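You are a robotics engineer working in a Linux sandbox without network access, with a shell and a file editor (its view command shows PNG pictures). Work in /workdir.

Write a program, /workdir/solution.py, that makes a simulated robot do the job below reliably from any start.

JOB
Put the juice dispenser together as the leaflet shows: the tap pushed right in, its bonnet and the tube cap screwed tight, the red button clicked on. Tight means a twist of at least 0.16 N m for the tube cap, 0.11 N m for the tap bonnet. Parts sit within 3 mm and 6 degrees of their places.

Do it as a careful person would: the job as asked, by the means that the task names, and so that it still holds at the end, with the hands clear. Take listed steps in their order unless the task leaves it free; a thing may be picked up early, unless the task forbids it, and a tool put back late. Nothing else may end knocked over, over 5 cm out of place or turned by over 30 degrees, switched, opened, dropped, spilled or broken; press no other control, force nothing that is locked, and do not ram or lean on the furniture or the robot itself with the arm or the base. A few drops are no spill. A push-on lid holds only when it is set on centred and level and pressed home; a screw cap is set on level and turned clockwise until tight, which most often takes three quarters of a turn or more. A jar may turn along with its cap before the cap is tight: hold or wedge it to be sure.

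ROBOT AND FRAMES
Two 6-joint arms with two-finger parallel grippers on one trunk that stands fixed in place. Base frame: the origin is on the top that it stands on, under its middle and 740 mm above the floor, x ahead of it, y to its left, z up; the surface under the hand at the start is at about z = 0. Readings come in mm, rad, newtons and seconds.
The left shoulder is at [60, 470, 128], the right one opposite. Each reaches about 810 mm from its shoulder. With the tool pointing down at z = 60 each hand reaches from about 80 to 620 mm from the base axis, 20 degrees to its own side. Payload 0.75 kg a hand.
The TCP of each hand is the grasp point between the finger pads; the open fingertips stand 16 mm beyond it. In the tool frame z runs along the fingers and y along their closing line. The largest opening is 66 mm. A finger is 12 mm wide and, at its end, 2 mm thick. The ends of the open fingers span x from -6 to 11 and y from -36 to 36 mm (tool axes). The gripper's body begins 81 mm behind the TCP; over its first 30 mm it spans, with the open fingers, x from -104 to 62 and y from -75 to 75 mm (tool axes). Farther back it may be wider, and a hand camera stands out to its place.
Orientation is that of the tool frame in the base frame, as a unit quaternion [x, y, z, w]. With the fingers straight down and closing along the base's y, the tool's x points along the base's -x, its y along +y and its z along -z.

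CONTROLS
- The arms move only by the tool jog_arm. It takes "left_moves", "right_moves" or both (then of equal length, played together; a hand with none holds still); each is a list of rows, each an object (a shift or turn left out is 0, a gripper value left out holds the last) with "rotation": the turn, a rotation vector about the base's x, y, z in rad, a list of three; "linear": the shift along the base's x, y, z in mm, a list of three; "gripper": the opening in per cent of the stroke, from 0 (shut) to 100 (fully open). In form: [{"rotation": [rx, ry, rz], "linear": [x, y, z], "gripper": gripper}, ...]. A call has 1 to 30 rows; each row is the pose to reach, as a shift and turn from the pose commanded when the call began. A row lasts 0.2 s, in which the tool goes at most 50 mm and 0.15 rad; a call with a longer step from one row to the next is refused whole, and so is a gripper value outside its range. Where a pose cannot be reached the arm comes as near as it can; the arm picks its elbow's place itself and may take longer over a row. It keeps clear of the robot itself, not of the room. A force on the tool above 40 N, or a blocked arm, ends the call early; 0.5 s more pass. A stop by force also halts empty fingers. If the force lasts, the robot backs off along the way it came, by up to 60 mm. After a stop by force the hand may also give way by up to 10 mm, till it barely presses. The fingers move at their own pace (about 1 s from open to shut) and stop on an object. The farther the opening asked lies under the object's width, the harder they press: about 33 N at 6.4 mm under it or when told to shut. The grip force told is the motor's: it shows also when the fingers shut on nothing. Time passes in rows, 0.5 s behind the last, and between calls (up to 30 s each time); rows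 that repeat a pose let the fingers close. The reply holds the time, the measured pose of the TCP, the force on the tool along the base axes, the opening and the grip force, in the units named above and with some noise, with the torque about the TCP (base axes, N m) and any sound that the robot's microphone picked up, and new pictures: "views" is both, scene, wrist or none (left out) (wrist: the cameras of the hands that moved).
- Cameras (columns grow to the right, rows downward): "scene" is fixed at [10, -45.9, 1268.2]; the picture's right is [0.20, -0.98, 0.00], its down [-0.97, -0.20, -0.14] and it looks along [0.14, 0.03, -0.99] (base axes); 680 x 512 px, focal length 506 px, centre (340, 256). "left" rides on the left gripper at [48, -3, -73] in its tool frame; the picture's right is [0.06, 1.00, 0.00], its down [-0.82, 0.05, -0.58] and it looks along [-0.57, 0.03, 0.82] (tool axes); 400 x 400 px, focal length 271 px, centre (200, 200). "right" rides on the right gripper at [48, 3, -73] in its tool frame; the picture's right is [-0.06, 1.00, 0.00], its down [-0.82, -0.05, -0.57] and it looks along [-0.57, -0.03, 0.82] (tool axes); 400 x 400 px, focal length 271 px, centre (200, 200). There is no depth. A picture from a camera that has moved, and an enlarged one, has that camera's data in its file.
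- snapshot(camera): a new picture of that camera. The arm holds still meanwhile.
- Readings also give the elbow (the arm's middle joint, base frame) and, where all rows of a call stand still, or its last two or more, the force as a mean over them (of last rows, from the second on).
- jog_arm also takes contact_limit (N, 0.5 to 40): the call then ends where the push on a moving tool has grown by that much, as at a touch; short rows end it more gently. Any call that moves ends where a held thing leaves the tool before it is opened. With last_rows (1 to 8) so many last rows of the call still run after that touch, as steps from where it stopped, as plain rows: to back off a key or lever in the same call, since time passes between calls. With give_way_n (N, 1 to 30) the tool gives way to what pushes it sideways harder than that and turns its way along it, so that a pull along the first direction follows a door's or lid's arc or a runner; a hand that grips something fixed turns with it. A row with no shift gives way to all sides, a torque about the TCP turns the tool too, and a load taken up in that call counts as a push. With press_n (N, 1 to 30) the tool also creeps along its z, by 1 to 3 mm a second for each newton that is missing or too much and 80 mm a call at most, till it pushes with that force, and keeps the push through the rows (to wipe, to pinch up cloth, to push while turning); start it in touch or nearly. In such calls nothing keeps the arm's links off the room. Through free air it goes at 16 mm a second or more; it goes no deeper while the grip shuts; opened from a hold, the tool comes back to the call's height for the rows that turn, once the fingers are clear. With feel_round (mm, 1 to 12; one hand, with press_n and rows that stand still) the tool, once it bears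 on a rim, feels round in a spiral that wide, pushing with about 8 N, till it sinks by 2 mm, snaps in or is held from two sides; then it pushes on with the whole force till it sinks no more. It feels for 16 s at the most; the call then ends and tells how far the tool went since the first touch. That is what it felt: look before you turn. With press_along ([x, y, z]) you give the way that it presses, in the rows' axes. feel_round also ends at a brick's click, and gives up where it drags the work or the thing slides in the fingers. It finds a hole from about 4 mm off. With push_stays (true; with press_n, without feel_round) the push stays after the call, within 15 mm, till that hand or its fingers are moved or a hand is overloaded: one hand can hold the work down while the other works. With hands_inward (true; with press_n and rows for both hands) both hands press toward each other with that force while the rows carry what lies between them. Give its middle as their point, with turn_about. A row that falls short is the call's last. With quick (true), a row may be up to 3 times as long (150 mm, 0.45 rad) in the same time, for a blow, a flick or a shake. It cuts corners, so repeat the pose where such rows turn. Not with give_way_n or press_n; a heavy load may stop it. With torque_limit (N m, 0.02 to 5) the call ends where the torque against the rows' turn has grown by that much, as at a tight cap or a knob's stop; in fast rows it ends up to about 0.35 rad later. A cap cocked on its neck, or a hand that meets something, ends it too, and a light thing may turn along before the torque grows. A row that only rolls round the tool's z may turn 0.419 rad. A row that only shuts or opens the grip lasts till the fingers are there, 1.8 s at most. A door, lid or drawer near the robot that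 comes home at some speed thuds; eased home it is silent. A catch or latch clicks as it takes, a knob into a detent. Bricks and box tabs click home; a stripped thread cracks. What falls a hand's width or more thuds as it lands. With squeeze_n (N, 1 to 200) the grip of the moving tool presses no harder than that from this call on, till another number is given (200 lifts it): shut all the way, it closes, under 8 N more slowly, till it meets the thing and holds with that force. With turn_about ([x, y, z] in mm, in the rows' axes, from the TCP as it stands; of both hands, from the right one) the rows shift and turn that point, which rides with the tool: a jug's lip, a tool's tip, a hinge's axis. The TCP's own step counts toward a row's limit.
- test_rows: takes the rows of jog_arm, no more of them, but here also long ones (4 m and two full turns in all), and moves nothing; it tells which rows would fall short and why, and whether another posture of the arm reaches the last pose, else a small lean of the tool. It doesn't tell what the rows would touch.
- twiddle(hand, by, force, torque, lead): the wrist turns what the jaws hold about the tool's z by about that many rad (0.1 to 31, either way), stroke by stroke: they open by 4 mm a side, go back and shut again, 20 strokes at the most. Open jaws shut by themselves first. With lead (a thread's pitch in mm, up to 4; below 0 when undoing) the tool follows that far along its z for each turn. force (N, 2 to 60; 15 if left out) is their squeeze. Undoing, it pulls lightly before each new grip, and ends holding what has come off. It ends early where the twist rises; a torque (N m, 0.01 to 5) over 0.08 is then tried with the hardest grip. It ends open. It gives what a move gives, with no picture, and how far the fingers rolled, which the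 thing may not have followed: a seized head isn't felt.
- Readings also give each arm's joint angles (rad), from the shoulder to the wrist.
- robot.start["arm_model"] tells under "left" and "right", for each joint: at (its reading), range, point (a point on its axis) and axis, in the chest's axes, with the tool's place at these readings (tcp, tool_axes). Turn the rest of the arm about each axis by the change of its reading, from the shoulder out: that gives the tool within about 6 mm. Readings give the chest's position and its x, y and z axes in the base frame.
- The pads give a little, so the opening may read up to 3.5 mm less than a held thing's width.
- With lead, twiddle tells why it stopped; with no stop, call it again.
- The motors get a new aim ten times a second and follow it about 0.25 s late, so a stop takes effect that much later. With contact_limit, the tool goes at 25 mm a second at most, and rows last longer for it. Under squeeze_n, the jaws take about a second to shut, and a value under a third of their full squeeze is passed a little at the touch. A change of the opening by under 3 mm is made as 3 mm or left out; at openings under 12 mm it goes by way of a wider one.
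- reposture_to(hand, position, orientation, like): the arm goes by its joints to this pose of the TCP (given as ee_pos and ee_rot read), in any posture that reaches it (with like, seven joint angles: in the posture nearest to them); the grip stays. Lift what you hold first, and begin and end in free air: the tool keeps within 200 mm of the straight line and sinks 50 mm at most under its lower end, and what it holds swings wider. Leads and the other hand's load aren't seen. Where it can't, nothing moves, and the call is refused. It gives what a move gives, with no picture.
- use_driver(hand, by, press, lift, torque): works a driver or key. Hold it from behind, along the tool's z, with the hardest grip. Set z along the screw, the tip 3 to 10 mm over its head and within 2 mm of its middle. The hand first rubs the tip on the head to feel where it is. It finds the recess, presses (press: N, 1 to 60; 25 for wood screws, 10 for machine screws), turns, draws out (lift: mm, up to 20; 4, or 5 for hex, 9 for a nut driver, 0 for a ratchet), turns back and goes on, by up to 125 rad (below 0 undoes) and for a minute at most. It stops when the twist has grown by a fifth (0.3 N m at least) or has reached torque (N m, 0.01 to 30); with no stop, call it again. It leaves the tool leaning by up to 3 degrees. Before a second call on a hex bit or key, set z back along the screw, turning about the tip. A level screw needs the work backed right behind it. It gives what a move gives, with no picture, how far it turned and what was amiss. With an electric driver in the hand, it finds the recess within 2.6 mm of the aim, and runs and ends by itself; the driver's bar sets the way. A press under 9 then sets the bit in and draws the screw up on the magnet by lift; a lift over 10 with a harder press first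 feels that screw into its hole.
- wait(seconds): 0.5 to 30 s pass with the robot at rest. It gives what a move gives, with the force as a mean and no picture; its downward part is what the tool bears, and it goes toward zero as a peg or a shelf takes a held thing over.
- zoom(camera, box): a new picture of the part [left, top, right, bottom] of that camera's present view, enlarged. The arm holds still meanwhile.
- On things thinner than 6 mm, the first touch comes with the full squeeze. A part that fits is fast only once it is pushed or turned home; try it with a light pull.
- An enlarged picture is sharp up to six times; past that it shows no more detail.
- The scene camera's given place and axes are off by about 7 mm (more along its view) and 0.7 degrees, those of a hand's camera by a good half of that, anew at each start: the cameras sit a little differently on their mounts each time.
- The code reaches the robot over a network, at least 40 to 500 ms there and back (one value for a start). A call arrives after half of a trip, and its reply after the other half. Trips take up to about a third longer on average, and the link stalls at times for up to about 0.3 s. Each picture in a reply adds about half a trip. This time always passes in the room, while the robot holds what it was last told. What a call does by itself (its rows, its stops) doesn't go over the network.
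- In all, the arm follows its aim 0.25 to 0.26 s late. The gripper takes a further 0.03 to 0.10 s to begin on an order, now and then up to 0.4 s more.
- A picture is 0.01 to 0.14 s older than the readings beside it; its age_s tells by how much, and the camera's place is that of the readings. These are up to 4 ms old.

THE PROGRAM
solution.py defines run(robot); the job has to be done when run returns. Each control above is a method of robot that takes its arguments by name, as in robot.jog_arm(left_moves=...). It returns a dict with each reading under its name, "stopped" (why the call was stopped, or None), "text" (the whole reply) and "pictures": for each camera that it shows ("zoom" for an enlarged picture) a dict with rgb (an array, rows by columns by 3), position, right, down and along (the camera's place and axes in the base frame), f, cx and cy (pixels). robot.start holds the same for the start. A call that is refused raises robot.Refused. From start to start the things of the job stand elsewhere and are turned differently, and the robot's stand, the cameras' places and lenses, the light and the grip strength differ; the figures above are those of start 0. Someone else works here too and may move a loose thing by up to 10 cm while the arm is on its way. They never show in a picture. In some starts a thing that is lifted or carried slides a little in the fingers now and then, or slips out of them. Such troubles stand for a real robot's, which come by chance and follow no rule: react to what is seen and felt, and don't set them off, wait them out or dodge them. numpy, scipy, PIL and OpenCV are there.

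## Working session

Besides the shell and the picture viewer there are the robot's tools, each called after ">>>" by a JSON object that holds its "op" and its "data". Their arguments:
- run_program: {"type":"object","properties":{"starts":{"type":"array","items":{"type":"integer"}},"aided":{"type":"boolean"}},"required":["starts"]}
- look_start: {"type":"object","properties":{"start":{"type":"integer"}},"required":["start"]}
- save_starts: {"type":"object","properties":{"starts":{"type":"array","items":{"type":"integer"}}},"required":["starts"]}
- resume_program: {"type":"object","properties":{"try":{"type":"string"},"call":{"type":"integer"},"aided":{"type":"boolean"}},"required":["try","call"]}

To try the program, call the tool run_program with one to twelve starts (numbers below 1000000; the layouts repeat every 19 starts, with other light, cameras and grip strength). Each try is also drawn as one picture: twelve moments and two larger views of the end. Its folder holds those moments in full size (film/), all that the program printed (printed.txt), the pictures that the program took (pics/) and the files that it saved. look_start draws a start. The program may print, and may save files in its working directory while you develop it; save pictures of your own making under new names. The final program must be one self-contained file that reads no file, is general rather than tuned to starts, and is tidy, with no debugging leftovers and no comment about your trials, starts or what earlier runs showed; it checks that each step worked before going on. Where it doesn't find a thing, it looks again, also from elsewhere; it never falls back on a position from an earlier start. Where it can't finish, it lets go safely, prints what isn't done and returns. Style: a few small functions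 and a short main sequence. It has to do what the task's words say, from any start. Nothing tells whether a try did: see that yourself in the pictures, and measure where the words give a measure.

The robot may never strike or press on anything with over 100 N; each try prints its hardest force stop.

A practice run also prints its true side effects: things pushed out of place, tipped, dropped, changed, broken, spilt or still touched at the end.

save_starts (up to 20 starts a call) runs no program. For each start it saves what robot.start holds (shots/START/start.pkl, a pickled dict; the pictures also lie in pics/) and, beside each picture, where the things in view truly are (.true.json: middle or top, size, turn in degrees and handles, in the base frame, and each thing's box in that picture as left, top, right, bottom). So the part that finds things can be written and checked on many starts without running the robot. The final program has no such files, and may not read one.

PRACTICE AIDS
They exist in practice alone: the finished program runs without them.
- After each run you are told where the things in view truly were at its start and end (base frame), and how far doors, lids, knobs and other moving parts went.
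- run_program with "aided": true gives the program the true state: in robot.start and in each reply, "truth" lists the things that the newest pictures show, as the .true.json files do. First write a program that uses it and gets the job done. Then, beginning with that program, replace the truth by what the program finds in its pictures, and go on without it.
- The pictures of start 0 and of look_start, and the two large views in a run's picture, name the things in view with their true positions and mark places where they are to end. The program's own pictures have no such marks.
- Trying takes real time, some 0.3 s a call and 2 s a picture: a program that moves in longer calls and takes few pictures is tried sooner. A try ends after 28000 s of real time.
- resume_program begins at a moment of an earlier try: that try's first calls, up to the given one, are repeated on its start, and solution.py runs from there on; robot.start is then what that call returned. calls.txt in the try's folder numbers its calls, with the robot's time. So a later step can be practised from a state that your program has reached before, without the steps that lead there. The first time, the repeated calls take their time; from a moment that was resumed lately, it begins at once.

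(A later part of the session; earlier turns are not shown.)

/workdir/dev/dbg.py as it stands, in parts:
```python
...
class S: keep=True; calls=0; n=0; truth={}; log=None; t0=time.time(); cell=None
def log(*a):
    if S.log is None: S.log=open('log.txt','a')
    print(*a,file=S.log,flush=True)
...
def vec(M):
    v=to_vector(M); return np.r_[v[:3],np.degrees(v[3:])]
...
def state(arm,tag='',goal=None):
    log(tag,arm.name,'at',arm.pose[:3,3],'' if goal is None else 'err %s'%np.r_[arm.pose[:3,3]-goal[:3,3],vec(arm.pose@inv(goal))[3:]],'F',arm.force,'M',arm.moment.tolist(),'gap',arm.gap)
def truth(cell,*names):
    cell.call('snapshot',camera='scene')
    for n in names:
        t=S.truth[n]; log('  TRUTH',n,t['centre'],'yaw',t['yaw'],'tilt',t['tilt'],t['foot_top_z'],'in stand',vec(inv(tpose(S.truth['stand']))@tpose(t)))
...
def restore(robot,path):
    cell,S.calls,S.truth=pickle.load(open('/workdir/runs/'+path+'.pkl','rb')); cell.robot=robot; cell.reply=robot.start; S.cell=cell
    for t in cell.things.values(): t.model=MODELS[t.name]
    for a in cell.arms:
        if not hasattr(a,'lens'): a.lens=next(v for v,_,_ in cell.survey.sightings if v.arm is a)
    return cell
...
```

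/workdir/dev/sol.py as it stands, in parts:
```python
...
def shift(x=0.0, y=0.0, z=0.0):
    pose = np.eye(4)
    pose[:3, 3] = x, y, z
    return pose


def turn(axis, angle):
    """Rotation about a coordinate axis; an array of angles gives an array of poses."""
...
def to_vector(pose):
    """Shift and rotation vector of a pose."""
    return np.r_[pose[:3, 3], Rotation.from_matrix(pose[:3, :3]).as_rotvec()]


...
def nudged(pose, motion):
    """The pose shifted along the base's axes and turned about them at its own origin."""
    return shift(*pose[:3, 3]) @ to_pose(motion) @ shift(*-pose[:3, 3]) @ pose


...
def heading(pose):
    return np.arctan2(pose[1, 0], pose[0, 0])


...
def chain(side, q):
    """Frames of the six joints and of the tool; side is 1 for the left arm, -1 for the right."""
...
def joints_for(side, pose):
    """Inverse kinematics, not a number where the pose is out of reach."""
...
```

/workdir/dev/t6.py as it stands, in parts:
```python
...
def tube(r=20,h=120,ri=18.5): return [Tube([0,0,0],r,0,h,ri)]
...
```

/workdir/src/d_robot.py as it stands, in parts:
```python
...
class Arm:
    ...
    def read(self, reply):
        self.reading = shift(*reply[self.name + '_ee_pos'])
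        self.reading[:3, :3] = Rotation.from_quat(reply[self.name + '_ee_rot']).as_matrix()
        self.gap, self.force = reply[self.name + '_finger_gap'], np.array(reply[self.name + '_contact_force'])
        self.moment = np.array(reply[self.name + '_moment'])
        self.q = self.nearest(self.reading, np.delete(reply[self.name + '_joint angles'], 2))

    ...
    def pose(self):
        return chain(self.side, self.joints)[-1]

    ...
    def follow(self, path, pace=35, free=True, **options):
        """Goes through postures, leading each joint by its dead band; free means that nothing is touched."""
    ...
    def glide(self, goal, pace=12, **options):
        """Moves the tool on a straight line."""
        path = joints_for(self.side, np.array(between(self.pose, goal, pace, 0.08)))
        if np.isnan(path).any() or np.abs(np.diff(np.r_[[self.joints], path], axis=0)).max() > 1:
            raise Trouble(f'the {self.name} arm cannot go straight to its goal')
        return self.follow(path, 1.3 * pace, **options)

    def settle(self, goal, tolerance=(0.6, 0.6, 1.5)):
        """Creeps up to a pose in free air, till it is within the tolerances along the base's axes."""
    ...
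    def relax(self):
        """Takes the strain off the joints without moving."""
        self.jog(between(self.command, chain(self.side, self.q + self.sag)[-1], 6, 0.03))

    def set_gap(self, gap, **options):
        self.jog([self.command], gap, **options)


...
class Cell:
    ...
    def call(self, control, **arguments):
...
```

```bash
cd /workdir; cat > solution.py <<'E'
import sys; sys.path.insert(0,'/workdir/dev')
from ex import *
def tr(c):
    c.call('snapshot',camera='right'); t=S.truth; return ' | '.join('%s %s %s yaw %s tilt %s'%(n,t[n]['centre'],t[n]['foot_top_z'],t[n]['yaw'],t[n]['tilt']) for n in('cap','tube','tank'))+' rel %d'%((t['tube']['yaw']-t['cap']['yaw'])%360)
def run(robot):
    c=restore(robot,'059_start16/capset'); T=c.things; L,R=c.arms; tank=T['tank']; tube=T['tube']; st=T['stand']; cap=T['cap']
    log(tr(c)); assert S.truth['tube']['tilt']<5
    P=R.pose.copy(); P[:3,:3]=(turn(Z,heading(P)+PI)@turn(Y,PI))[:3,:3]; P[:2,3]=tube.pose[:2,3]; R.held=None; log(vec(inv(R.pose)@P))
    for stroke,force in enumerate((15,15,20,25,30,30)):
        for k in range(0,13):
            G=P@turn(Z,.4*k); e=np.r_[G[:3,3]-R.pose[:3,3],vec(G@inv(R.pose@turn(Z,.4*(k>0))))[3:5]*PI/180,0]*.6; e[2]=np.clip((R.force[2]-force)*.25,-3,3)
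            cmd=nudged(R.command,e)@turn(Z,.4*(k>0))
            s=R.jog([cmd]*3); log('%d %d'%(stroke,k),R.pose[:3,3],'q6 %.1f lag %.1f'%(np.degrees(R.q[5]),vec(R.command@inv(R.reading))[5]),'F',R.force,'M',R.moment.tolist(),'gap',R.gap,s)
            if k%4==0: log(tr(c))
            if abs(R.moment[2])>.3 or s: break
        if abs(R.moment[2])>.3 or s: break
        R.relax(); R.set_gap(58); log('open',tr(c)); P[2,3]=S.truth['cap']['centre'][2]+10
        R.glide(P); R.settle(P,(1,1,1)); R.set_gap(0); state(R,'regrip',P)
    log(tr(c))
E
```

```text
(no output)
```

>>> {"op": "resume_program", "data": {"try": "runs/059_start16", "call": 727, "aided": true}}

```text
start 16: the program crashed; ended at 1301 s after 21 calls; force stops 0; side effects: none; picture: runs/060_start16/film.png
truly, at the start (base frame, mm): dispenser stand middle [215.0, -18.0, 74.0], turned -103.0 degrees; drip pan middle [481.0, 12.0, 8.0], turned -77.0 degrees; drip grid middle [195.0, 154.0, 11.0], turned 150.0 degrees; cooling block middle [174.0, 347.0, 11.0], turned -171.0 degrees; juice tank middle [375.0, 314.0, 60.0], turned -27.0 degrees; tap body middle [367.0, -488.0, 12.0], turned 29.0 degrees; valve plunger middle [135.0, -342.0, 35.0], turned -112.0 degrees; ice tube middle [467.0, -103.0, 60.0], turned -118.0 degrees; tank lid middle [360.0, -320.0, 24.0], turned -101.0 degrees; tap bonnet middle [168.0, -184.0, 8.0], turned 80.0 degrees; tap button middle [185.0, -425.0, 8.0], turned -87.0 degrees; tube cap middle [336.0, -194.0, 8.0], turned -1.0 degrees; tap holder middle [167.0, -317.0, 14.0], turned -112.0 degrees; leaflet middle [565.0, -388.0, 133.0], turned -90.0 degrees
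truly, at the end (base frame, mm): dispenser stand middle [215.0, -19.0, 74.0], turned -103.0 degrees; drip pan middle [141.0, 0.0, 14.0], turned -103.0 degrees; drip grid middle [141.0, -1.0, 21.0], turned 77.0 degrees; cooling block middle [259.0, -29.0, 123.0], turned -103.0 degrees; juice tank middle [248.0, -27.0, 195.0], turned -103.0 degrees; tap body middle [161.0, -8.0, 150.0], turned -103.0 degrees; ice tube middle [259.0, -29.0, 199.0], turned -75.0 degrees; tank lid middle [360.0, -320.0, 24.0], turned -101.0 degrees; tap bonnet middle [139.0, -2.0, 174.0], turned 0.0 degrees; tap button middle [138.0, -2.0, 196.0], turned 99.0 degrees; tube cap middle [259.0, -29.0, 259.0], turned -117.0 degrees; tap holder middle [167.0, -316.0, 14.0], turned -112.0 degrees
Traceback (most recent call last):
  File "solution.py", line 18, in run
    R.glide(P); R.settle(P,(1,1,1)); R.set_gap(0); state(R,'regrip',P)
    ~~~~~~~^^^
  File "/workdir/dev/sol.py", line 651, in glide
    raise Trouble(f'the {self.name} arm cannot go straight to its goal')
sol.Trouble: the right arm cannot go straight to its goal
```

```bash
cd /workdir; cat runs/060_start16/log.txt | grep -v '  fit' | cut -c1-200
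```

```text
cap [258.0, -32.0, 262.0] [253.0, 270.0] yaw 157.0 tilt 1 | tube [258.0, -31.0, 199.0] [139.0, 260.0] yaw -33.0 tilt 1 | tank [248.0, -27.0, 195.0] [135.0, 255.0] yaw -103.0 tilt 0 rel 170
[ 1.5 -3.5  0.1 -0.4 -1.9  0. ]
0 0 [259.6 -35.3 271.2] q6 -141.9 lag 0.4 F [ -4.6 -10.5  -6.8] M [0.17, -0.16, -0.03] gap 46.6 None
cap [257.0, -32.0, 262.0] [253.0, 270.0] yaw 157.0 tilt 1 | tube [258.0, -31.0, 199.0] [139.0, 260.0] yaw -33.0 tilt 1 | tank [248.0, -28.0, 195.0] [135.0, 255.0] yaw -103.0 tilt 0 rel 170
0 1 [260.8 -33.7 271. ] q6 -119.2 lag 0.2 F [ -4.6 -10.7  -3.3] M [0.09, -0.1, -0.01] gap 46.6 None
0 2 [261.2 -33.2 270.8] q6 -96.3 lag 0.2 F [ -4.9 -11.   -0.7] M [-0.02, -0.08, 0.03] gap 46.6 None
0 3 [260.9 -32.1 270.7] q6 -73.2 lag 0.3 F [ -4.  -10.8   1.4] M [0.11, -0.11, 0.02] gap 46.6 None
0 4 [260.7 -31.3 270.4] q6 -50.3 lag 0.2 F [ 3.4  4.6 16.9] M [-0.27, 0.08, -0.02] gap 46.6 None
cap [258.0, -28.0, 261.0] [252.0, 269.0] yaw 66.0 tilt 1 | tube [258.0, -29.0, 199.0] [139.0, 260.0] yaw -73.0 tilt 1 | tank [248.0, -28.0, 195.0] [135.0, 255.0] yaw -103.0 tilt 0 rel 221
0 5 [260.3 -30.6 269.9] q6 -27.0 lag 0.6 F [-3.2 -8.6  4.8] M [0.19, -0.12, 0.03] gap 46.6 None
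0 6 [260.9 -30.6 270. ] q6 -4.2 lag 0.4 F [ 3.8  4.6 18.2] M [-0.31, -0.07, 0.03] gap 46.6 None
0 7 [261.9 -30.8 269.4] q6 18.7 lag 0.6 F [ 0.8 -3.5 10.3] M [-0.17, -0.17, 0.03] gap 46.6 None
0 8 [261.8 -31.6 269.1] q6 41.8 lag 0.8 F [ 3.5  2.9 17.4] M [-0.45, -0.12, 0.01] gap 46.6 None
cap [260.0, -29.0, 260.0] [252.0, 269.0] yaw -26.0 tilt 1 | tube [259.0, -29.0, 199.0] [139.0, 260.0] yaw -74.0 tilt 1 | tank [248.0, -28.0, 195.0] [135.0, 255.0] yaw -103.0 tilt 0 rel 312
0 9 [260.9 -31.4 268.8] q6 64.8 lag 0.8 F [ 2.  -1.1 12.5] M [-0.47, -0.02, 0.04] gap 46.6 None
0 10 [260.7 -31.2 268.5] q6 87.6 lag 0.7 F [ 0.7 -2.3 11.1] M [-0.3, -0.04, 0.04] gap 46.6 None
0 11 [260.5 -30.8 268.5] q6 110.9 lag 1.0 F [ 0.4 -4.1 12.3] M [-0.23, 0.0, 0.03] gap 46.6 None
0 12 [260.3 -30.5 268.3] q6 133.6 lag 0.7 F [ 2.7  0.9 11.5] M [-0.19, 0.0, 0.07] gap 46.6 None
cap [258.0, -28.0, 259.0] [251.0, 268.0] yaw -117.0 tilt 1 | tube [258.0, -29.0, 199.0] [139.0, 259.0] yaw -75.0 tilt 1 | tank [248.0, -27.0, 195.0] [135.0, 255.0] yaw -103.0 tilt 0 rel 42
open cap [259.0, -29.0, 259.0] [251.0, 267.0] yaw -117.0 tilt 0 | tube [259.0, -29.0, 199.0] [139.0, 259.0] yaw -75.0 tilt 0 | tank [248.0, -27.0, 195.0] [135.0, 255.0] yaw -103.0 tilt 0 rel 42
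```

```bash
cd /workdir; python3 - <<'E'
s=open('solution.py').read()
s=s.replace("R.glide(P); R.settle(P,(1,1,1))","R.follow([joints_for(-1,P)]); R.settle(P,(1,1,1))").replace("(15,15,20,25,30,30)","(14,14,18,25,30,30)")
s=s.replace("if k%4==0: log(tr(c))","if k%4==0 or R.moment[2]>.09: log(tr(c))")
open('solution.py','w').write(s)
E
```

```text
(no output)
```

>>> {"op": "resume_program", "data": {"try": "runs/059_start16", "call": 727, "aided": true}}

```text
start 16: the program ran to its end; ended at 1566 s after 178 calls; force stops 0; side effects: jd tube cap is still touched; picture: runs/061_start16/film.png
truly, at the start (base frame, mm): dispenser stand middle [215.0, -18.0, 74.0], turned -103.0 degrees; drip pan middle [481.0, 12.0, 8.0], turned -77.0 degrees; drip grid middle [195.0, 154.0, 11.0], turned 150.0 degrees; cooling block middle [174.0, 347.0, 11.0], turned -171.0 degrees; juice tank middle [375.0, 314.0, 60.0], turned -27.0 degrees; tap body middle [367.0, -488.0, 12.0], turned 29.0 degrees; valve plunger middle [135.0, -342.0, 35.0], turned -112.0 degrees; ice tube middle [467.0, -103.0, 60.0], turned -118.0 degrees; tank lid middle [360.0, -320.0, 24.0], turned -101.0 degrees; tap bonnet middle [168.0, -184.0, 8.0], turned 80.0 degrees; tap button middle [185.0, -425.0, 8.0], turned -87.0 degrees; tube cap middle [336.0, -194.0, 8.0], turned -1.0 degrees; tap holder middle [167.0, -317.0, 14.0], turned -112.0 degrees; leaflet middle [565.0, -388.0, 133.0], turned -90.0 degrees
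truly, at the end (base frame, mm): dispenser stand middle [215.0, -19.0, 74.0], turned -103.0 degrees; drip pan middle [141.0, 0.0, 14.0], turned -103.0 degrees; drip grid middle [141.0, -1.0, 21.0], turned 77.0 degrees; cooling block middle [259.0, -29.0, 123.0], turned -103.0 degrees; juice tank middle [247.0, -26.0, 195.0], turned -104.0 degrees; tap body middle [161.0, -4.0, 150.0], turned -104.0 degrees; ice tube middle [258.0, -28.0, 199.0], turned 130.0 degrees; tank lid middle [360.0, -320.0, 24.0], turned -101.0 degrees; tap bonnet middle [139.0, 1.0, 174.0], turned -1.0 degrees; tap button middle [138.0, 2.0, 196.0], turned 98.0 degrees; tube cap middle [258.0, -28.0, 255.0], turned -25.0 degrees; tap holder middle [167.0, -316.0, 14.0], turned -112.0 degrees
```

```bash
cd /workdir; cat runs/061_start16/log.txt | grep -v '  fit' | tail -n +20 | sed 's/| tank.*tilt/| tanktilt/' | cut -c1-170
```

```text
open cap [258.0, -29.0, 259.0] [251.0, 267.0] yaw -117.0 tilt 0 | tube [258.0, -29.0, 199.0] [139.0, 259.0] yaw -81.0 tilt 0 | tanktilt 0 rel 36
regrip right at [260.6 -30.7 266.6] err [ 0.5 -0.  -2.4  0.1 -0.  -0.1] F [ 5.6  9.9 11.7] M [-0.18, 0.12, 0.03] gap 47.2
1 0 [260.7 -30.6 266.5] q6 -141.7 lag 0.5 F [ 5.4 10.3 11.1] M [-0.15, 0.13, 0.02] gap 47.2 None
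cap [258.0, -27.0, 260.0] [251.0, 268.0] yaw -117.0 tilt 1 | tube [258.0, -28.0, 199.0] [139.0, 260.0] yaw -80.0 tilt 1 | tanktilt 0 rel 37
1 1 [260.4 -31.7 266.4] q6 -119.0 lag 0.3 F [-2.  -4.4 -0.4] M [0.22, -0.11, 0.05] gap 47.1 None
1 2 [259.8 -31.5 266.4] q6 -96.1 lag 0.2 F [4.1 5.8 8.5] M [-0.17, 0.13, 0.04] gap 47.1 None
1 3 [260.4 -31.6 266.2] q6 -73.3 lag 0.2 F [ 3.1  5.  10.8] M [-0.16, -0.06, 0.0] gap 47.1 None
1 4 [260.6 -31.6 266. ] q6 -50.3 lag 0.3 F [1.  0.6 3. ] M [-0.11, -0.09, 0.0] gap 47.1 None
cap [258.0, -28.0, 259.0] [251.0, 268.0] yaw 153.0 tilt 1 | tube [258.0, -29.0, 199.0] [139.0, 260.0] yaw -120.0 tilt 1 | tanktilt 0 rel 87
1 5 [260.8 -30.6 266. ] q6 -27.6 lag 0.1 F [ 4.8  7.  15.3] M [-0.23, -0.07, 0.03] gap 46.9 None
1 6 [261.2 -31.3 265.6] q6 -4.5 lag 0.3 F [ 4.6  7.1 15.4] M [-0.28, -0.13, 0.02] gap 46.8 None
1 7 [261.3 -31.3 265.3] q6 18.7 lag 0.6 F [ 3.7  6.5 15.4] M [-0.28, -0.1, 0.01] gap 46.8 None
1 8 [260.8 -31.1 264.9] q6 41.7 lag 0.6 F [2.7 1.4 8.9] M [-0.31, -0.15, 0.02] gap 46.8 None
cap [260.0, -28.0, 258.0] [250.0, 267.0] yaw 63.0 tilt 1 | tube [259.0, -29.0, 199.0] [139.0, 260.0] yaw -123.0 tilt 1 | tanktilt 0 rel 174
1 9 [260.  -31.1 264.4] q6 64.7 lag 0.7 F [ 0.1 -4.5  7.3] M [-0.2, -0.17, 0.05] gap 46.6 None
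1 10 [258.8 -30.9 264.1] q6 87.7 lag 0.6 F [-1.4 -4.   5.7] M [0.0, 0.0, 0.07] gap 46.6 None
1 11 [259.1 -30.4 263.8] q6 110.4 lag 0.4 F [ 3.2  5.3 17. ] M [-0.31, 0.2, 0.03] gap 46.6 None
1 12 [259.8 -30.1 263.6] q6 133.4 lag 0.5 F [-2.9 -8.5  2.7] M [0.26, -0.15, 0.03] gap 46.6 None
cap [258.0, -28.0, 258.0] [249.0, 266.0] yaw -28.0 tilt 1 | tube [258.0, -29.0, 199.0] [139.0, 259.0] yaw -124.0 tilt 1 | tanktilt 0 rel 264
open cap [258.0, -30.0, 257.0] [249.0, 265.0] yaw -28.0 tilt 0 | tube [258.0, -30.0, 199.0] [139.0, 259.0] yaw -124.0 tilt 0 | tanktilt 0 rel 264
regrip right at [260.  -30.2 267.8] err [-0.1  0.5  0.8 -0.1 -0.3 -0.3] F [-4.4 -9.1  0.9] M [0.17, -0.04, 0.0] gap 47.2
2 0 [260.6 -30.1 267.6] q6 -141.3 lag 0.6 F [ 2.5  4.7 12.3] M [-0.24, 0.11, 0.0] gap 47.2 None
cap [258.0, -27.0, 258.0] [249.0, 266.0] yaw -27.0 tilt 1 | tube [258.0, -28.0, 199.0] [139.0, 260.0] yaw -124.0 tilt 1 | tanktilt 0 rel 263
2 1 [261.8 -31.  267.2] q6 -119.1 lag 0.0 F [-2.3 -4.7  0.7] M [0.06, -0.23, -0.01] gap 47.2 None
2 2 [261.5 -31.5 266.7] q6 -96.1 lag 0.1 F [ 2.5  3.2 13.3] M [-0.11, -0.13, -0.03] gap 47.2 None
2 3 [261.  -32.2 266.6] q6 -72.8 lag 0.5 F [-0.1 -3.4  8.6] M [-0.03, -0.13, 0.01] gap 46.9 None
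2 4 [260.4 -31.  266.3] q6 -49.6 lag 0.6 F [ 2.8  4.8 18.5] M [-0.31, 0.06, 0.02] gap 46.9 None
cap [258.0, -27.0, 257.0] [248.0, 266.0] yaw -117.0 tilt 1 | tube [258.0, -28.0, 199.0] [139.0, 260.0] yaw -126.0 tilt 1 | tanktilt 0 rel 351
2 5 [260.3 -31.1 265.9] q6 -26.9 lag 0.4 F [ -3.8 -10.1   6.5] M [0.15, -0.3, 0.01] gap 46.9 None
2 6 [260.8 -30.7 265.8] q6 -4.1 lag 0.3 F [ 0.7 -1.6 15.1] M [-0.09, -0.22, -0.01] gap 46.8 None
2 7 [260.2 -31.9 265. ] q6 18.9 lag 0.4 F [ 2.7  2.9 18.1] M [-0.32, -0.12, 0.05] gap 46.6 None
2 8 [259.2 -31.8 264.6] q6 42.2 lag 0.7 F [-1.3 -4.2 11.7] M [-0.19, -0.04, 0.05] gap 46.6 None
cap [259.0, -28.0, 256.0] [248.0, 264.0] yaw 152.0 tilt 1 | tube [258.0, -29.0, 199.0] [139.0, 259.0] yaw -127.0 tilt 1 | tanktilt 0 rel 81
2 9 [259.3 -31.  264.2] q6 64.8 lag 0.3 F [ 2.7  2.4 18.6] M [-0.38, 0.08, 0.04] gap 46.6 None
2 10 [259.5 -30.5 263.8] q6 87.5 lag 0.1 F [ -3.1 -10.9   9.4] M [-0.07, -0.16, 0.03] gap 46.6 None
2 11 [259.3 -30.3 263.4] q6 110.4 lag 0.1 F [-0.8 -2.7 17. ] M [-0.37, 0.23, 0.11] gap 46.6 None
cap [258.0, -28.0, 255.0] [247.0, 264.0] yaw 85.0 tilt 0 | tube [258.0, -29.0, 199.0] [139.0, 259.0] yaw -128.0 tilt 0 | tanktilt 0 rel 147
2 12 [259.3 -29.9 263.1] q6 133.0 lag -0.3 F [ -4.1 -11.   11.4] M [0.05, -0.05, 0.11] gap 46.6 None
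cap [258.0, -28.0, 255.0] [247.0, 264.0] yaw 63.0 tilt 1 | tube [258.0, -29.0, 199.0] [139.0, 259.0] yaw -146.0 tilt 1 | tanktilt 0 rel 151
open cap [259.0, -28.0, 255.0] [247.0, 263.0] yaw 63.0 tilt 0 | tube [259.0, -28.0, 199.0] [139.0, 259.0] yaw -146.0 tilt 0 | tanktilt 0 rel 151
regrip right at [259.5 -30.6 265.4] err [-0.6  0.1  0.4 -0.2  0.   0.3] F [ 1.8  4.4 -0.1] M [0.0, 0.04, 0.02] gap 47.5
3 0 [259.8 -30.4 265.4] q6 -141.9 lag 0.3 F [ 5.9 12.1 10.3] M [-0.24, 0.17, 0.04] gap 47.5 None
cap [259.0, -27.0, 256.0] [247.0, 264.0] yaw 63.0 tilt 1 | tube [259.0, -27.0, 199.0] [139.0, 260.0] yaw -146.0 tilt 1 | tanktilt 0 rel 151
3 1 [260.  -31.1 265.2] q6 -119.4 lag 0.0 F [ 5.2 11.3  9.3] M [-0.11, 0.05, 0.06] gap 47.5 None
3 2 [259.6 -31.7 265.2] q6 -96.9 lag -0.4 F [-3.5 -5.6  0.3] M [0.31, -0.24, -0.01] gap 47.5 None
3 3 [259.8 -32.1 265.3] q6 -73.9 lag -0.3 F [-2.5 -3.3  0.9] M [0.2, -0.23, 0.01] gap 47.5 None
3 4 [260.5 -31.7 265.3] q6 -50.8 lag 0.0 F [1.8 3.9 7.1] M [-0.3, -0.04, 0.02] gap 47.5 None
cap [259.0, -30.0, 256.0] [247.0, 264.0] yaw -29.0 tilt 1 | tube [258.0, -30.0, 199.0] [139.0, 259.0] yaw 123.0 tilt 1 | tanktilt 0 rel 152
3 5 [260.4 -30.6 265.2] q6 -28.3 lag -0.5 F [-0.3  1.7  8.8] M [-0.04, -0.14, 0.05] gap 47.5 None
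3 6 [260.5 -31.4 264.8] q6 -5.2 lag -0.3 F [ 4.1  7.1 18.2] M [-0.17, -0.02, 0.1] gap 47.5 None
cap [258.0, -29.0, 255.0] [247.0, 263.0] yaw -73.0 tilt 0 | tube [258.0, -29.0, 199.0] [139.0, 259.0] yaw 78.0 tilt 0 | tanktilt 0 rel 151
3 7 [260.9 -31.5 264.7] q6 17.5 lag -0.4 F [ 0.   0.  11.7] M [-0.06, -0.27, 0.04] gap 47.5 None
3 8 [260.4 -32.3 262.9] q6 40.9 lag 0.1 F [ 3.5  5.1 20.1] M [-0.32, 0.08, 0.13] gap 46.6 None
cap [258.0, -30.0, 255.0] [247.0, 263.0] yaw -114.0 tilt 0 | tube [258.0, -29.0, 199.0] [139.0, 259.0] yaw 37.0 tilt 0 | tanktilt 0 rel 151
3 9 [260.7 -32.4 262.8] q6 63.7 lag 0.0 F [-2.1 -7.6  9.8] M [0.12, -0.1, 0.07] gap 46.6 None
3 10 [260.5 -32.2 262.8] q6 86.6 lag -0.1 F [-0.3 -3.6 14.7] M [-0.12, -0.04, 0.13] gap 46.6 None
cap [258.0, -29.0, 255.0] [247.0, 264.0] yaw -160.0 tilt 0 | tube [258.0, -29.0, 199.0] [139.0, 259.0] yaw -8.0 tilt 0 | tanktilt 0 rel 152
3 11 [260.5 -32.3 262.7] q6 109.7 lag 0.0 F [-0.5 -4.  17.3] M [-0.26, 0.23, 0.13] gap 46.6 None
cap [258.0, -29.0, 255.0] [247.0, 263.0] yaw 177.0 tilt 0 | tube [258.0, -29.0, 199.0] [139.0, 259.0] yaw -31.0 tilt 0 | tanktilt 0 rel 152
3 12 [260.4 -31.2 262.6] q6 132.3 lag -0.3 F [ 1.  -2.2 21.1] M [-0.33, 0.17, 0.16] gap 46.5 None
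cap [258.0, -27.0, 255.0] [247.0, 264.0] yaw 155.0 tilt 1 | tube [258.0, -28.0, 199.0] [139.0, 260.0] yaw -51.0 tilt 1 | tanktilt 0 rel 154
open cap [258.0, -29.0, 255.0] [247.0, 263.0] yaw 155.0 tilt 0 | tube [258.0, -29.0, 199.0] [139.0, 259.0] yaw -51.0 tilt 0 | tanktilt 0 rel 154
regrip right at [259.3 -32.1 267.6] err [-0.7 -1.4  2.6 -0.1  0.3 -0.3] F [-4.1 -8.6 -7.8] M [0.08, -0.14, 0.0] gap 46.9
4 0 [260.5 -31.4 265.2] q6 -141.5 lag 0.6 F [ 0.7 -1.6  1.6] M [0.03, 0.03, 0.02] gap 46.9 None
cap [259.0, -28.0, 255.0] [247.0, 264.0] yaw 155.0 tilt 1 | tube [258.0, -28.0, 199.0] [139.0, 259.0] yaw -51.0 tilt 1 | tanktilt 0 rel 154
4 1 [260.8 -31.6 265.2] q6 -119.1 lag 0.0 F [2.4 3.  5.2] M [-0.13, -0.15, 0.05] gap 46.9 None
4 2 [260.2 -31.9 265.3] q6 -96.1 lag 0.1 F [-0.3 -2.6 -1. ] M [-0.04, -0.11, -0.01] gap 46.9 None
4 3 [259.8 -31.8 265. ] q6 -73.5 lag -0.2 F [ 4.6  7.2 16.5] M [-0.26, 0.14, 0.11] gap 46.8 None
cap [257.0, -29.0, 255.0] [247.0, 263.0] yaw 88.0 tilt 0 | tube [258.0, -29.0, 199.0] [139.0, 259.0] yaw -117.0 tilt 0 | tanktilt 0 rel 155
4 4 [260.  -32.  264.7] q6 -50.5 lag -0.1 F [ 2.7  2.8 12.6] M [-0.21, 0.13, 0.07] gap 46.6 None
cap [258.0, -29.0, 255.0] [247.0, 264.0] yaw 66.0 tilt 0 | tube [258.0, -29.0, 199.0] [139.0, 259.0] yaw -140.0 tilt 0 | tanktilt 0 rel 154
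4 5 [260.2 -31.3 264.7] q6 -27.6 lag -0.1 F [ 1.2  3.6 17. ] M [-0.26, 0.17, 0.07] gap 46.8 None
4 6 [260.1 -31.  264.5] q6 -4.8 lag -0.3 F [ 0.5  0.3 12.8] M [-0.05, 0.01, 0.12] gap 46.6 None
cap [258.0, -28.0, 256.0] [247.0, 264.0] yaw 21.0 tilt 1 | tube [258.0, -29.0, 199.0] [139.0, 260.0] yaw 175.0 tilt 1 | tanktilt 0 rel 154
4 7 [260.7 -31.6 264.3] q6 18.1 lag -0.2 F [ 4.2  5.  20.7] M [-0.3, -0.15, 0.1] gap 46.6 None
cap [258.0, -29.0, 255.0] [247.0, 264.0] yaw -2.0 tilt 0 | tube [258.0, -29.0, 199.0] [139.0, 259.0] yaw 152.0 tilt 0 | tanktilt 0 rel 154
4 8 [260.4 -32.  264.3] q6 40.9 lag -0.3 F [ 1.7  0.6 18.1] M [-0.45, -0.18, 0.09] gap 46.6 None
cap [258.0, -29.0, 255.0] [247.0, 263.0] yaw -25.0 tilt 0 | tube [258.0, -29.0, 199.0] [139.0, 259.0] yaw 129.0 tilt 0 | tanktilt 0 rel 154
4 9 [260.  -31.8 264.1] q6 64.0 lag -0.2 F [-3.4 -8.7 14.5] M [-0.05, -0.1, 0.13] gap 46.6 None
cap [258.0, -29.0, 255.0] [247.0, 263.0] yaw -48.0 tilt 0 | tube [258.0, -29.0, 199.0] [139.0, 259.0] yaw 107.0 tilt 0 | tanktilt 0 rel 155
4 10 [260.  -31.6 264. ] q6 86.8 lag -0.3 F [ 0.8 -3.6 20.9] M [-0.34, 0.02, 0.12] gap 46.6 None
cap [258.0, -28.0, 255.0] [247.0, 263.0] yaw -70.0 tilt 0 | tube [258.0, -29.0, 199.0] [139.0, 259.0] yaw 84.0 tilt 0 | tanktilt 0 rel 154
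4 11 [259.7 -30.7 263.5] q6 110.0 lag -0.1 F [ 2.1  1.2 28.5] M [-0.38, 0.16, 0.1] gap 46.5 None
cap [258.0, -28.0, 255.0] [247.0, 264.0] yaw -93.0 tilt 1 | tube [258.0, -28.0, 199.0] [139.0, 259.0] yaw 61.0 tilt 1 | tanktilt 0 rel 154
4 12 [259.5 -30.9 263.2] q6 132.8 lag -0.3 F [ -4.4 -11.9  15.8] M [0.18, -0.1, 0.12] gap 46.5 None
cap [257.0, -28.0, 255.0] [247.0, 264.0] yaw -115.0 tilt 1 | tube [257.0, -29.0, 199.0] [139.0, 259.0] yaw 40.0 tilt 1 | tanktilt 0 rel 155
open cap [258.0, -29.0, 255.0] [247.0, 263.0] yaw -115.0 tilt 0 | tube [258.0, -29.0, 199.0] [139.0, 259.0] yaw 39.0 tilt 0 | tanktilt 0 rel 154
regrip right at [260.6 -31.2 267.3] err [ 0.5 -0.6  2.3  0.3  0.2 -0.1] F [3.7 9.6 7. ] M [-0.28, 0.16, 0.04] gap 47.4
5 0 [260.5 -31.4 267.2] q6 -141.7 lag 0.3 F [4.3 9.1 7.9] M [-0.12, 0.06, 0.0] gap 47.4 None
cap [258.0, -29.0, 255.0] [247.0, 263.0] yaw -115.0 tilt 0 | tube [258.0, -29.0, 199.0] [139.0, 259.0] yaw 39.0 tilt 0 | tanktilt 0 rel 154
5 1 [260.6 -31.5 267.1] q6 -119.1 lag 0.0 F [1.9 0.9 5.7] M [0.12, -0.03, 0.09] gap 47.4 None
5 2 [260.4 -32.2 267.3] q6 -96.1 lag 0.1 F [3.2 4.4 8.3] M [-0.11, -0.07, 0.04] gap 47.4 None
5 3 [260.4 -32.6 267.3] q6 -73.4 lag -0.0 F [-3.7 -9.1  0.2] M [0.24, -0.25, -0.02] gap 47.4 None
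5 4 [260.6 -32.  267.2] q6 -50.5 lag -0.0 F [ 0.2 -3.4  7.1] M [0.0, -0.16, 0.03] gap 47.4 None
cap [258.0, -28.0, 255.0] [247.0, 263.0] yaw 153.0 tilt 0 | tube [258.0, -28.0, 199.0] [139.0, 259.0] yaw -52.0 tilt 0 | tanktilt 0 rel 155
5 5 [260.3 -32.1 267.1] q6 -27.8 lag -0.3 F [ 3.6  5.2 18.1] M [-0.19, 0.15, 0.08] gap 47.4 None
5 6 [260.2 -32.1 266.9] q6 -4.8 lag -0.2 F [-2.9 -9.5 10.5] M [0.13, -0.13, 0.12] gap 47.4 None
cap [258.0, -28.0, 255.0] [247.0, 263.0] yaw 108.0 tilt 0 | tube [258.0, -28.0, 199.0] [139.0, 259.0] yaw -98.0 tilt 0 | tanktilt 0 rel 154
5 7 [260.  -30.9 266. ] q6 18.3 lag -0.1 F [ 2.5  2.8 20.4] M [-0.2, -0.05, 0.13] gap 47.1 None
cap [258.0, -27.0, 255.0] [247.0, 264.0] yaw 86.0 tilt 1 | tube [258.0, -28.0, 199.0] [139.0, 259.0] yaw -120.0 tilt 1 | tanktilt 0 rel 154
5 8 [260.2 -31.3 264.2] q6 41.2 lag -0.1 F [ 0.3 -2.4 16.9] M [-0.25, -0.05, 0.13] gap 46.6 None
cap [258.0, -28.0, 255.0] [247.0, 264.0] yaw 66.0 tilt 0 | tube [258.0, -28.0, 199.0] [139.0, 259.0] yaw -139.0 tilt 0 | tanktilt 0 rel 155
5 9 [259.9 -31.3 264. ] q6 64.0 lag -0.2 F [ 2.2  1.4 24.2] M [-0.47, -0.06, 0.14] gap 46.6 None
cap [258.0, -28.0, 255.0] [247.0, 263.0] yaw 43.0 tilt 0 | tube [258.0, -28.0, 199.0] [139.0, 259.0] yaw -162.0 tilt 0 | tanktilt 0 rel 155
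5 10 [259.8 -31.2 263.9] q6 86.7 lag -0.5 F [ -3.5 -10.5  13.9] M [0.09, -0.15, 0.1] gap 46.6 None
cap [258.0, -28.0, 255.0] [247.0, 263.0] yaw 21.0 tilt 0 | tube [258.0, -28.0, 199.0] [139.0, 259.0] yaw 175.0 tilt 0 | tanktilt 0 rel 154
5 11 [259.5 -30.9 263.6] q6 109.8 lag -0.3 F [ 0.  -2.6 19.7] M [-0.05, 0.09, 0.18] gap 46.5 None
cap [257.0, -28.0, 255.0] [247.0, 263.0] yaw -2.0 tilt 0 | tube [258.0, -29.0, 199.0] [139.0, 259.0] yaw 153.0 tilt 0 | tanktilt 0 rel 155
5 12 [259.5 -30.8 263.3] q6 132.6 lag -0.4 F [ -4.6 -10.6  17.8] M [0.02, -0.03, 0.13] gap 46.5 None
cap [257.0, -28.0, 255.0] [247.0, 263.0] yaw -25.0 tilt 0 | tube [257.0, -28.0, 199.0] [139.0, 259.0] yaw 130.0 tilt 0 | tanktilt 0 rel 155
open cap [258.0, -29.0, 255.0] [247.0, 263.0] yaw -25.0 tilt 0 | tube [258.0, -29.0, 199.0] [139.0, 259.0] yaw 130.0 tilt 0 | tanktilt 0 rel 155
regrip right at [260.4 -31.2 264.1] err [ 0.3 -0.6 -0.9 -0.2  0.3 -0.3] F [1.1 1.5 1.5] M [-0.18, 0.13, 0.03] gap 46.9
cap [258.0, -28.0, 255.0] [247.0, 263.0] yaw -25.0 tilt 0 | tube [258.0, -28.0, 199.0] [139.0, 259.0] yaw 130.0 tilt 0 | tanktilt 0 rel 155
```

```bash
cd /workdir; tail -1 runs/061_start16/calls.txt; grep -n . runs/061_start16/calls.txt | sed -n 800,830p | tr '\n' ';'; cat > solution.py <<'E'
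import sys; sys.path.insert(0,'/workdir/dev')
from ex import *
def tr(c):
    c.call('snapshot',camera='right'); t=S.truth; return ' | '.join('%s %s yaw %s tilt %s'%(n,t[n]['centre'],t[n]['yaw'],t[n]['tilt']) for n in('cap','tube','tank'))+' rel %d'%((t['tube']['yaw']-t['cap']['yaw'])%360)
def run(robot):
    c=restore(robot,'059_start16/capset'); T=c.things; L,R=c.arms; tank=T['tank']; tube=T['tube']; st=T['stand']; cap=T['cap']
    R.held=None
    for a in c.arms: a.read(robot.start)
    R.command=chain(-1,R.q+R.sag)[-1]; log(tr(c)); state(R,'start')
    foot=tube.pose[:3,3]; way=SHOULDER[-1]-foot; a=np.arctan2(way[1],way[0])
    P=R.pose.copy(); P[:3,:3]=(turn(Z,heading(P)+PI)@turn(Y,PI))[:3,:3]; P[:2,3]=tube.pose[:2,3]
    pivot=shift(*foot)@turn(Z,a)@shift(x=20)
    def G(t,r): return pivot@turn(Y,t)@inv(pivot)@P@turn(Z,r)
    def step(t,r,force,tag,prev):
        g=G(t,r); g0=G(*prev); e=np.r_[g0[:3,3]-R.pose[:3,3],to_vector(g0@inv(R.pose))[3:]]; z=g[:3,2]
        e[:3]-=(e[:3]@z)*z; e[3:]-=(e[3:]@z)*z; e*=.5; e[:3]+=z*np.clip((force+R.force@z)*.2,-2,2)
        s=R.jog([g@inv(g0)@nudged(R.command,e)]*3)
        log(tag,'t %.1f r %.2f'%(np.degrees(t),r),'err',vec(inv(g)@R.pose),'F',R.force@R.pose[:3,:3],'M',np.round(R.moment@R.pose[:3,:3],2).tolist(),'gap',R.gap,s); log('     ',tr(c))
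    prev=(0,0)
    for k in range(4): step(0,0,12,'press',prev)
    for t in np.radians([3,6,8,10,11,12,13]): step(t,0,12,'tilt',prev); prev=(t,0)
    for r in np.arange(1,9)*.07:
        step(t,r,12,'twist',prev); prev=(t,r)
        if abs(R.moment@R.pose[:3,2])>.35: break
    for t in np.radians([10,6,3,0]): step(t,r-.05,8,'back',prev); prev=(t,r-.05)
    R.relax(); R.set_gap(58); log('open',tr(c))
E
```

```text
905 1566.0 s snapshot
800:800 1393.3 s snapshot;801:801 1400.3 s jog_arm;802:802 1405.1 s jog_arm;803:803 1406.2 s jog_arm;804:804 1407.4 s jog_arm;805:805 1408.5 s jog_arm;806:806 1409.5 s jog_arm;807:807 1411.4 s jog_arm;808:808 1412.9 s jog_arm;809:809 1413.3 s snapshot;810:810 1415.4 s jog_arm;811:811 1417.3 s jog_arm;812:812 1419.1 s jog_arm;813:813 1421.0 s jog_arm;814:814 1421.4 s snapshot;815:815 1423.5 s jog_arm;816:816 1425.4 s jog_arm;817:817 1425.7 s snapshot;818:818 1427.8 s jog_arm;819:819 1429.6 s jog_arm;820:820 1430.1 s snapshot;821:821 1432.2 s jog_arm;822:822 1434.0 s jog_arm;823:823 1434.4 s snapshot;824:824 1436.4 s jog_arm;825:825 1436.8 s snapshot;826:826 1438.9 s jog_arm;827:827 1439.2 s snapshot;828:828 1441.2 s jog_arm;829:829 1442.6 s jog_arm;830:830 1442.9 s snapshot;
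```

>>> {"op": "resume_program", "data": {"try": "runs/061_start16", "call": 905, "aided": true}}

```text
start 16: the program ran to its end; ended at 1617 s after 50 calls; force stops 0; side effects: none; picture: runs/062_start16/film.png
truly, at the start (base frame, mm): dispenser stand middle [215.0, -18.0, 74.0], turned -103.0 degrees; drip pan middle [481.0, 12.0, 8.0], turned -77.0 degrees; drip grid middle [195.0, 154.0, 11.0], turned 150.0 degrees; cooling block middle [174.0, 347.0, 11.0], turned -171.0 degrees; juice tank middle [375.0, 314.0, 60.0], turned -27.0 degrees; tap body middle [367.0, -488.0, 12.0], turned 29.0 degrees; valve plunger middle [135.0, -342.0, 35.0], turned -112.0 degrees; ice tube middle [467.0, -103.0, 60.0], turned -118.0 degrees; tank lid middle [360.0, -320.0, 24.0], turned -101.0 degrees; tap bonnet middle [168.0, -184.0, 8.0], turned 80.0 degrees; tap button middle [185.0, -425.0, 8.0], turned -87.0 degrees; tube cap middle [336.0, -194.0, 8.0], turned -1.0 degrees; tap holder middle [167.0, -317.0, 14.0], turned -112.0 degrees; leaflet middle [565.0, -388.0, 133.0], turned -90.0 degrees
truly, at the end (base frame, mm): dispenser stand middle [215.0, -19.0, 74.0], turned -103.0 degrees; drip pan middle [141.0, 0.0, 14.0], turned -103.0 degrees; drip grid middle [141.0, -1.0, 21.0], turned 77.0 degrees; cooling block middle [259.0, -29.0, 123.0], turned -103.0 degrees; juice tank middle [248.0, -24.0, 195.0], turned -110.0 degrees; tap body middle [164.0, 6.0, 150.0], turned -110.0 degrees; ice tube middle [258.0, -28.0, 199.0], turned 113.0 degrees; tank lid middle [360.0, -320.0, 24.0], turned -101.0 degrees; tap bonnet middle [143.0, 14.0, 174.0], turned -7.0 degrees; tap button middle [142.0, 14.0, 196.0], turned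 93.0 degrees; tube cap middle [258.0, -28.0, 255.0], turned -51.0 degrees; tap holder middle [167.0, -316.0, 14.0], turned -112.0 degrees
```

```bash
cd /workdir; cat runs/062_start16/log.txt | grep -v '  fit' | cut -c1-170
```

```text
cap [258.0, -28.0, 255.0] yaw -25.0 tilt 0 | tube [258.0, -28.0, 199.0] yaw 130.0 tilt 0 | tank [247.0, -26.0, 195.0] yaw -104.0 tilt 0 rel 155
start right at [260.4 -31.2 263.9]  F [1.6 2.5 2.1] M [-0.21, 0.13, 0.04] gap 46.9
press t 0.0 r 0.00 err [ 0.7  0.3 -0.3 -0.   0.   0.1] F [  6.7  -5.6 -12.7] M [-0.23, -0.23, -0.05] gap 46.9 None
      cap [259.0, -27.0, 255.0] yaw -25.0 tilt 1 | tube [258.0, -28.0, 199.0] yaw 130.0 tilt 1 | tank [247.0, -26.0, 195.0] yaw -104.0 tilt 0 rel 155
press t 0.0 r 0.00 err [ 0.7  0.4 -0.3  0.1  0.2  0.1] F [  8.3  -5.6 -12.2] M [-0.22, -0.17, -0.08] gap 46.9 None
      cap [259.0, -28.0, 255.0] yaw -25.0 tilt 1 | tube [258.0, -28.0, 199.0] yaw 130.0 tilt 1 | tank [247.0, -26.0, 195.0] yaw -104.0 tilt 0 rel 155
press t 0.0 r 0.00 err [ 0.7  0.4 -0.3  0.1  0.2  0.1] F [  7.9  -5.7 -11.8] M [-0.19, -0.14, -0.0] gap 46.9 None
      cap [259.0, -28.0, 255.0] yaw -25.0 tilt 1 | tube [258.0, -28.0, 199.0] yaw 130.0 tilt 1 | tank [247.0, -26.0, 195.0] yaw -104.0 tilt 0 rel 155
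press t 0.0 r 0.00 err [ 0.7  0.4 -0.3  0.1  0.2  0.1] F [  7.4  -5.3 -11.7] M [-0.19, -0.19, -0.01] gap 46.9 None
      cap [259.0, -28.0, 255.0] yaw -25.0 tilt 1 | tube [258.0, -28.0, 199.0] yaw 130.0 tilt 1 | tank [247.0, -26.0, 195.0] yaw -104.0 tilt 0 rel 155
tilt t 3.0 r 0.00 err [ 1.1  0.4  0.3 -0.1 -0.1  0.2] F [  9.2  -7.1 -11. ] M [-0.22, -0.09, -0.03] gap 46.9 None
      cap [256.0, -33.0, 256.0] yaw -25.0 tilt 2 | tube [257.0, -31.0, 200.0] yaw 130.0 tilt 2 | tank [247.0, -26.0, 195.0] yaw -104.0 tilt 0 rel 155
tilt t 6.0 r 0.00 err [ 0.6  0.1  0.2 -0.   0.2  0.1] F [ 8.6 -5.7 -9.4] M [-0.25, -0.05, 0.03] gap 46.9 None
      cap [254.0, -39.0, 256.0] yaw -25.0 tilt 6 | tube [256.0, -34.0, 200.0] yaw 130.0 tilt 6 | tank [247.0, -26.0, 195.0] yaw -104.0 tilt 0 rel 155
tilt t 8.0 r 0.00 err [ 0.9  0.3  0.5  0.   0.1 -0.3] F [ 8.1 -6.4 -9.5] M [-0.18, -0.01, 0.02] gap 46.9 None
      cap [252.0, -42.0, 257.0] yaw -24.0 tilt 8 | tube [255.0, -35.0, 201.0] yaw 131.0 tilt 8 | tank [247.0, -26.0, 195.0] yaw -104.0 tilt 0 rel 155
tilt t 10.0 r 0.00 err [ 0.2  0.4  0.1  0.3  0.2 -0.4] F [ 8.2 -5.7 -9. ] M [-0.13, 0.02, 0.03] gap 46.9 None
      cap [250.0, -47.0, 257.0] yaw -24.0 tilt 10 | tube [254.0, -37.0, 201.0] yaw 131.0 tilt 10 | tank [247.0, -26.0, 195.0] yaw -104.0 tilt 0 rel 155
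tilt t 11.0 r 0.00 err [ 0.4  0.1  0.3  0.1  0.1 -0.4] F [ 8.5 -6.4 -8. ] M [-0.16, 0.0, 0.03] gap 46.9 None
      cap [249.0, -48.0, 257.0] yaw -24.0 tilt 11 | tube [254.0, -38.0, 201.0] yaw 131.0 tilt 11 | tank [247.0, -26.0, 195.0] yaw -104.0 tilt 0 rel 155
tilt t 12.0 r 0.00 err [ 0.3  0.1  0.5  0.1  0.1 -0.4] F [ 8.9 -6.1 -8.9] M [-0.12, 0.05, 0.02] gap 46.9 None
      cap [248.0, -50.0, 256.0] yaw -24.0 tilt 12 | tube [253.0, -39.0, 201.0] yaw 131.0 tilt 13 | tank [247.0, -26.0, 195.0] yaw -104.0 tilt 0 rel 155
tilt t 13.0 r 0.00 err [ 0.3  0.1  0.3  0.2  0.2 -0.3] F [ 7.4 -5.1 -9.7] M [-0.04, -0.06, 0.05] gap 46.9 None
      cap [247.0, -52.0, 256.0] yaw -24.0 tilt 14 | tube [253.0, -40.0, 202.0] yaw 131.0 tilt 14 | tank [247.0, -26.0, 195.0] yaw -104.0 tilt 0 rel 155
twist t 13.0 r 0.07 err [-0.  -0.2  0.6  0.1  0.3 -1.9] F [ 6.8 -4.2 -9.7] M [-0.12, -0.12, -0.15] gap 46.6 None
      cap [247.0, -52.0, 256.0] yaw -25.0 tilt 14 | tube [253.0, -40.0, 202.0] yaw 130.0 tilt 14 | tank [247.0, -26.0, 195.0] yaw -104.0 tilt 0 rel 155
twist t 13.0 r 0.14 err [-0.  -0.2  0.7  0.1  0.3 -1.3] F [ 5.5 -6.  -8.1] M [-0.25, -0.01, -0.05] gap 46.6 None
      cap [247.0, -52.0, 256.0] yaw -29.0 tilt 14 | tube [253.0, -40.0, 202.0] yaw 126.0 tilt 14 | tank [247.0, -26.0, 195.0] yaw -104.0 tilt 0 rel 155
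twist t 13.0 r 0.21 err [-0.1 -0.3  0.7  0.1  0.2 -1.8] F [ 3.8 -3.2 -7.9] M [-0.19, -0.07, -0.24] gap 46.6 None
      cap [247.0, -51.0, 256.0] yaw -33.0 tilt 14 | tube [253.0, -40.0, 202.0] yaw 123.0 tilt 13 | tank [247.0, -26.0, 195.0] yaw -104.0 tilt 0 rel 156
twist t 13.0 r 0.28 err [ 0.2 -0.9  1.3  0.3  0.4 -1.9] F [  5.   -4.2 -10.2] M [-0.24, -0.14, -0.19] gap 46.6 None
      cap [247.0, -51.0, 256.0] yaw -36.0 tilt 14 | tube [253.0, -39.0, 202.0] yaw 120.0 tilt 14 | tank [248.0, -25.0, 195.0] yaw -106.0 tilt 0 rel 156
twist t 13.0 r 0.35 err [ 0.5 -1.2  1.4  0.4  0.5 -1.8] F [ 0.4  2.3 -5.7] M [0.04, 0.21, -0.21] gap 46.6 None
      cap [248.0, -50.0, 256.0] yaw -40.0 tilt 14 | tube [254.0, -39.0, 202.0] yaw 118.0 tilt 14 | tank [248.0, -24.0, 195.0] yaw -108.0 tilt 0 rel 158
twist t 13.0 r 0.42 err [ 0.4 -1.2  1.4  0.5  0.5 -2.5] F [ 3.4 -2.6 -9.7] M [-0.39, 0.08, -0.28] gap 46.6 None
      cap [248.0, -50.0, 256.0] yaw -44.0 tilt 14 | tube [253.0, -39.0, 202.0] yaw 117.0 tilt 14 | tank [248.0, -24.0, 195.0] yaw -108.0 tilt 0 rel 161
twist t 13.0 r 0.49 err [ 0.2 -1.6  1.3  0.5  0.3 -2.3] F [-0.5  5.6 -6.5] M [0.05, 0.34, -0.26] gap 46.6 None
      cap [247.0, -50.0, 256.0] yaw -48.0 tilt 14 | tube [253.0, -38.0, 202.0] yaw 115.0 tilt 14 | tank [248.0, -24.0, 195.0] yaw -109.0 tilt 0 rel 163
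twist t 13.0 r 0.56 err [-0.3 -1.7  1.4  0.4  0.3 -2.5] F [-0.5  3.6 -7.9] M [0.03, 0.17, -0.3] gap 46.6 None
      cap [247.0, -50.0, 256.0] yaw -51.0 tilt 14 | tube [253.0, -38.0, 202.0] yaw 114.0 tilt 14 | tank [248.0, -24.0, 195.0] yaw -110.0 tilt 0 rel 165
back t 10.0 r 0.51 err [-1.  -0.7  1.   0.5 -0.1  0.1] F [-1.   3.7 -7. ] M [0.22, 0.31, 0.07] gap 46.6 None
      cap [249.0, -45.0, 257.0] yaw -51.0 tilt 11 | tube [254.0, -36.0, 201.0] yaw 114.0 tilt 11 | tank [248.0, -24.0, 195.0] yaw -110.0 tilt 0 rel 165
back t 6.0 r 0.51 err [-0.9 -0.   0.7  0.5 -0.1 -0.1] F [-0.7  4.2 -7. ] M [0.23, 0.16, 0.0] gap 46.6 None
      cap [252.0, -39.0, 256.0] yaw -51.0 tilt 7 | tube [256.0, -33.0, 201.0] yaw 114.0 tilt 7 | tank [248.0, -24.0, 195.0] yaw -110.0 tilt 0 rel 165
back t 3.0 r 0.51 err [-1.  -0.1  0.5  0.3 -0.2 -0.1] F [-1.8  5.6 -6.5] M [0.15, 0.15, 0.01] gap 46.6 None
      cap [255.0, -33.0, 256.0] yaw -51.0 tilt 4 | tube [257.0, -30.0, 200.0] yaw 114.0 tilt 4 | tank [248.0, -24.0, 195.0] yaw -110.0 tilt 0 rel 165
back t 0.0 r 0.51 err [-1.2  0.2  0.4  0.3 -0.2  0.4] F [-2.5  6.7 -5.1] M [0.33, 0.14, -0.0] gap 46.6 None
      cap [257.0, -28.0, 255.0] yaw -51.0 tilt 1 | tube [258.0, -28.0, 199.0] yaw 113.0 tilt 1 | tank [248.0, -24.0, 195.0] yaw -110.0 tilt 0 rel 164
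open cap [258.0, -28.0, 255.0] yaw -51.0 tilt 0 | tube [258.0, -28.0, 199.0] yaw 113.0 tilt 0 | tank [248.0, -24.0, 195.0] yaw -110.0 tilt 0 rel 164
```

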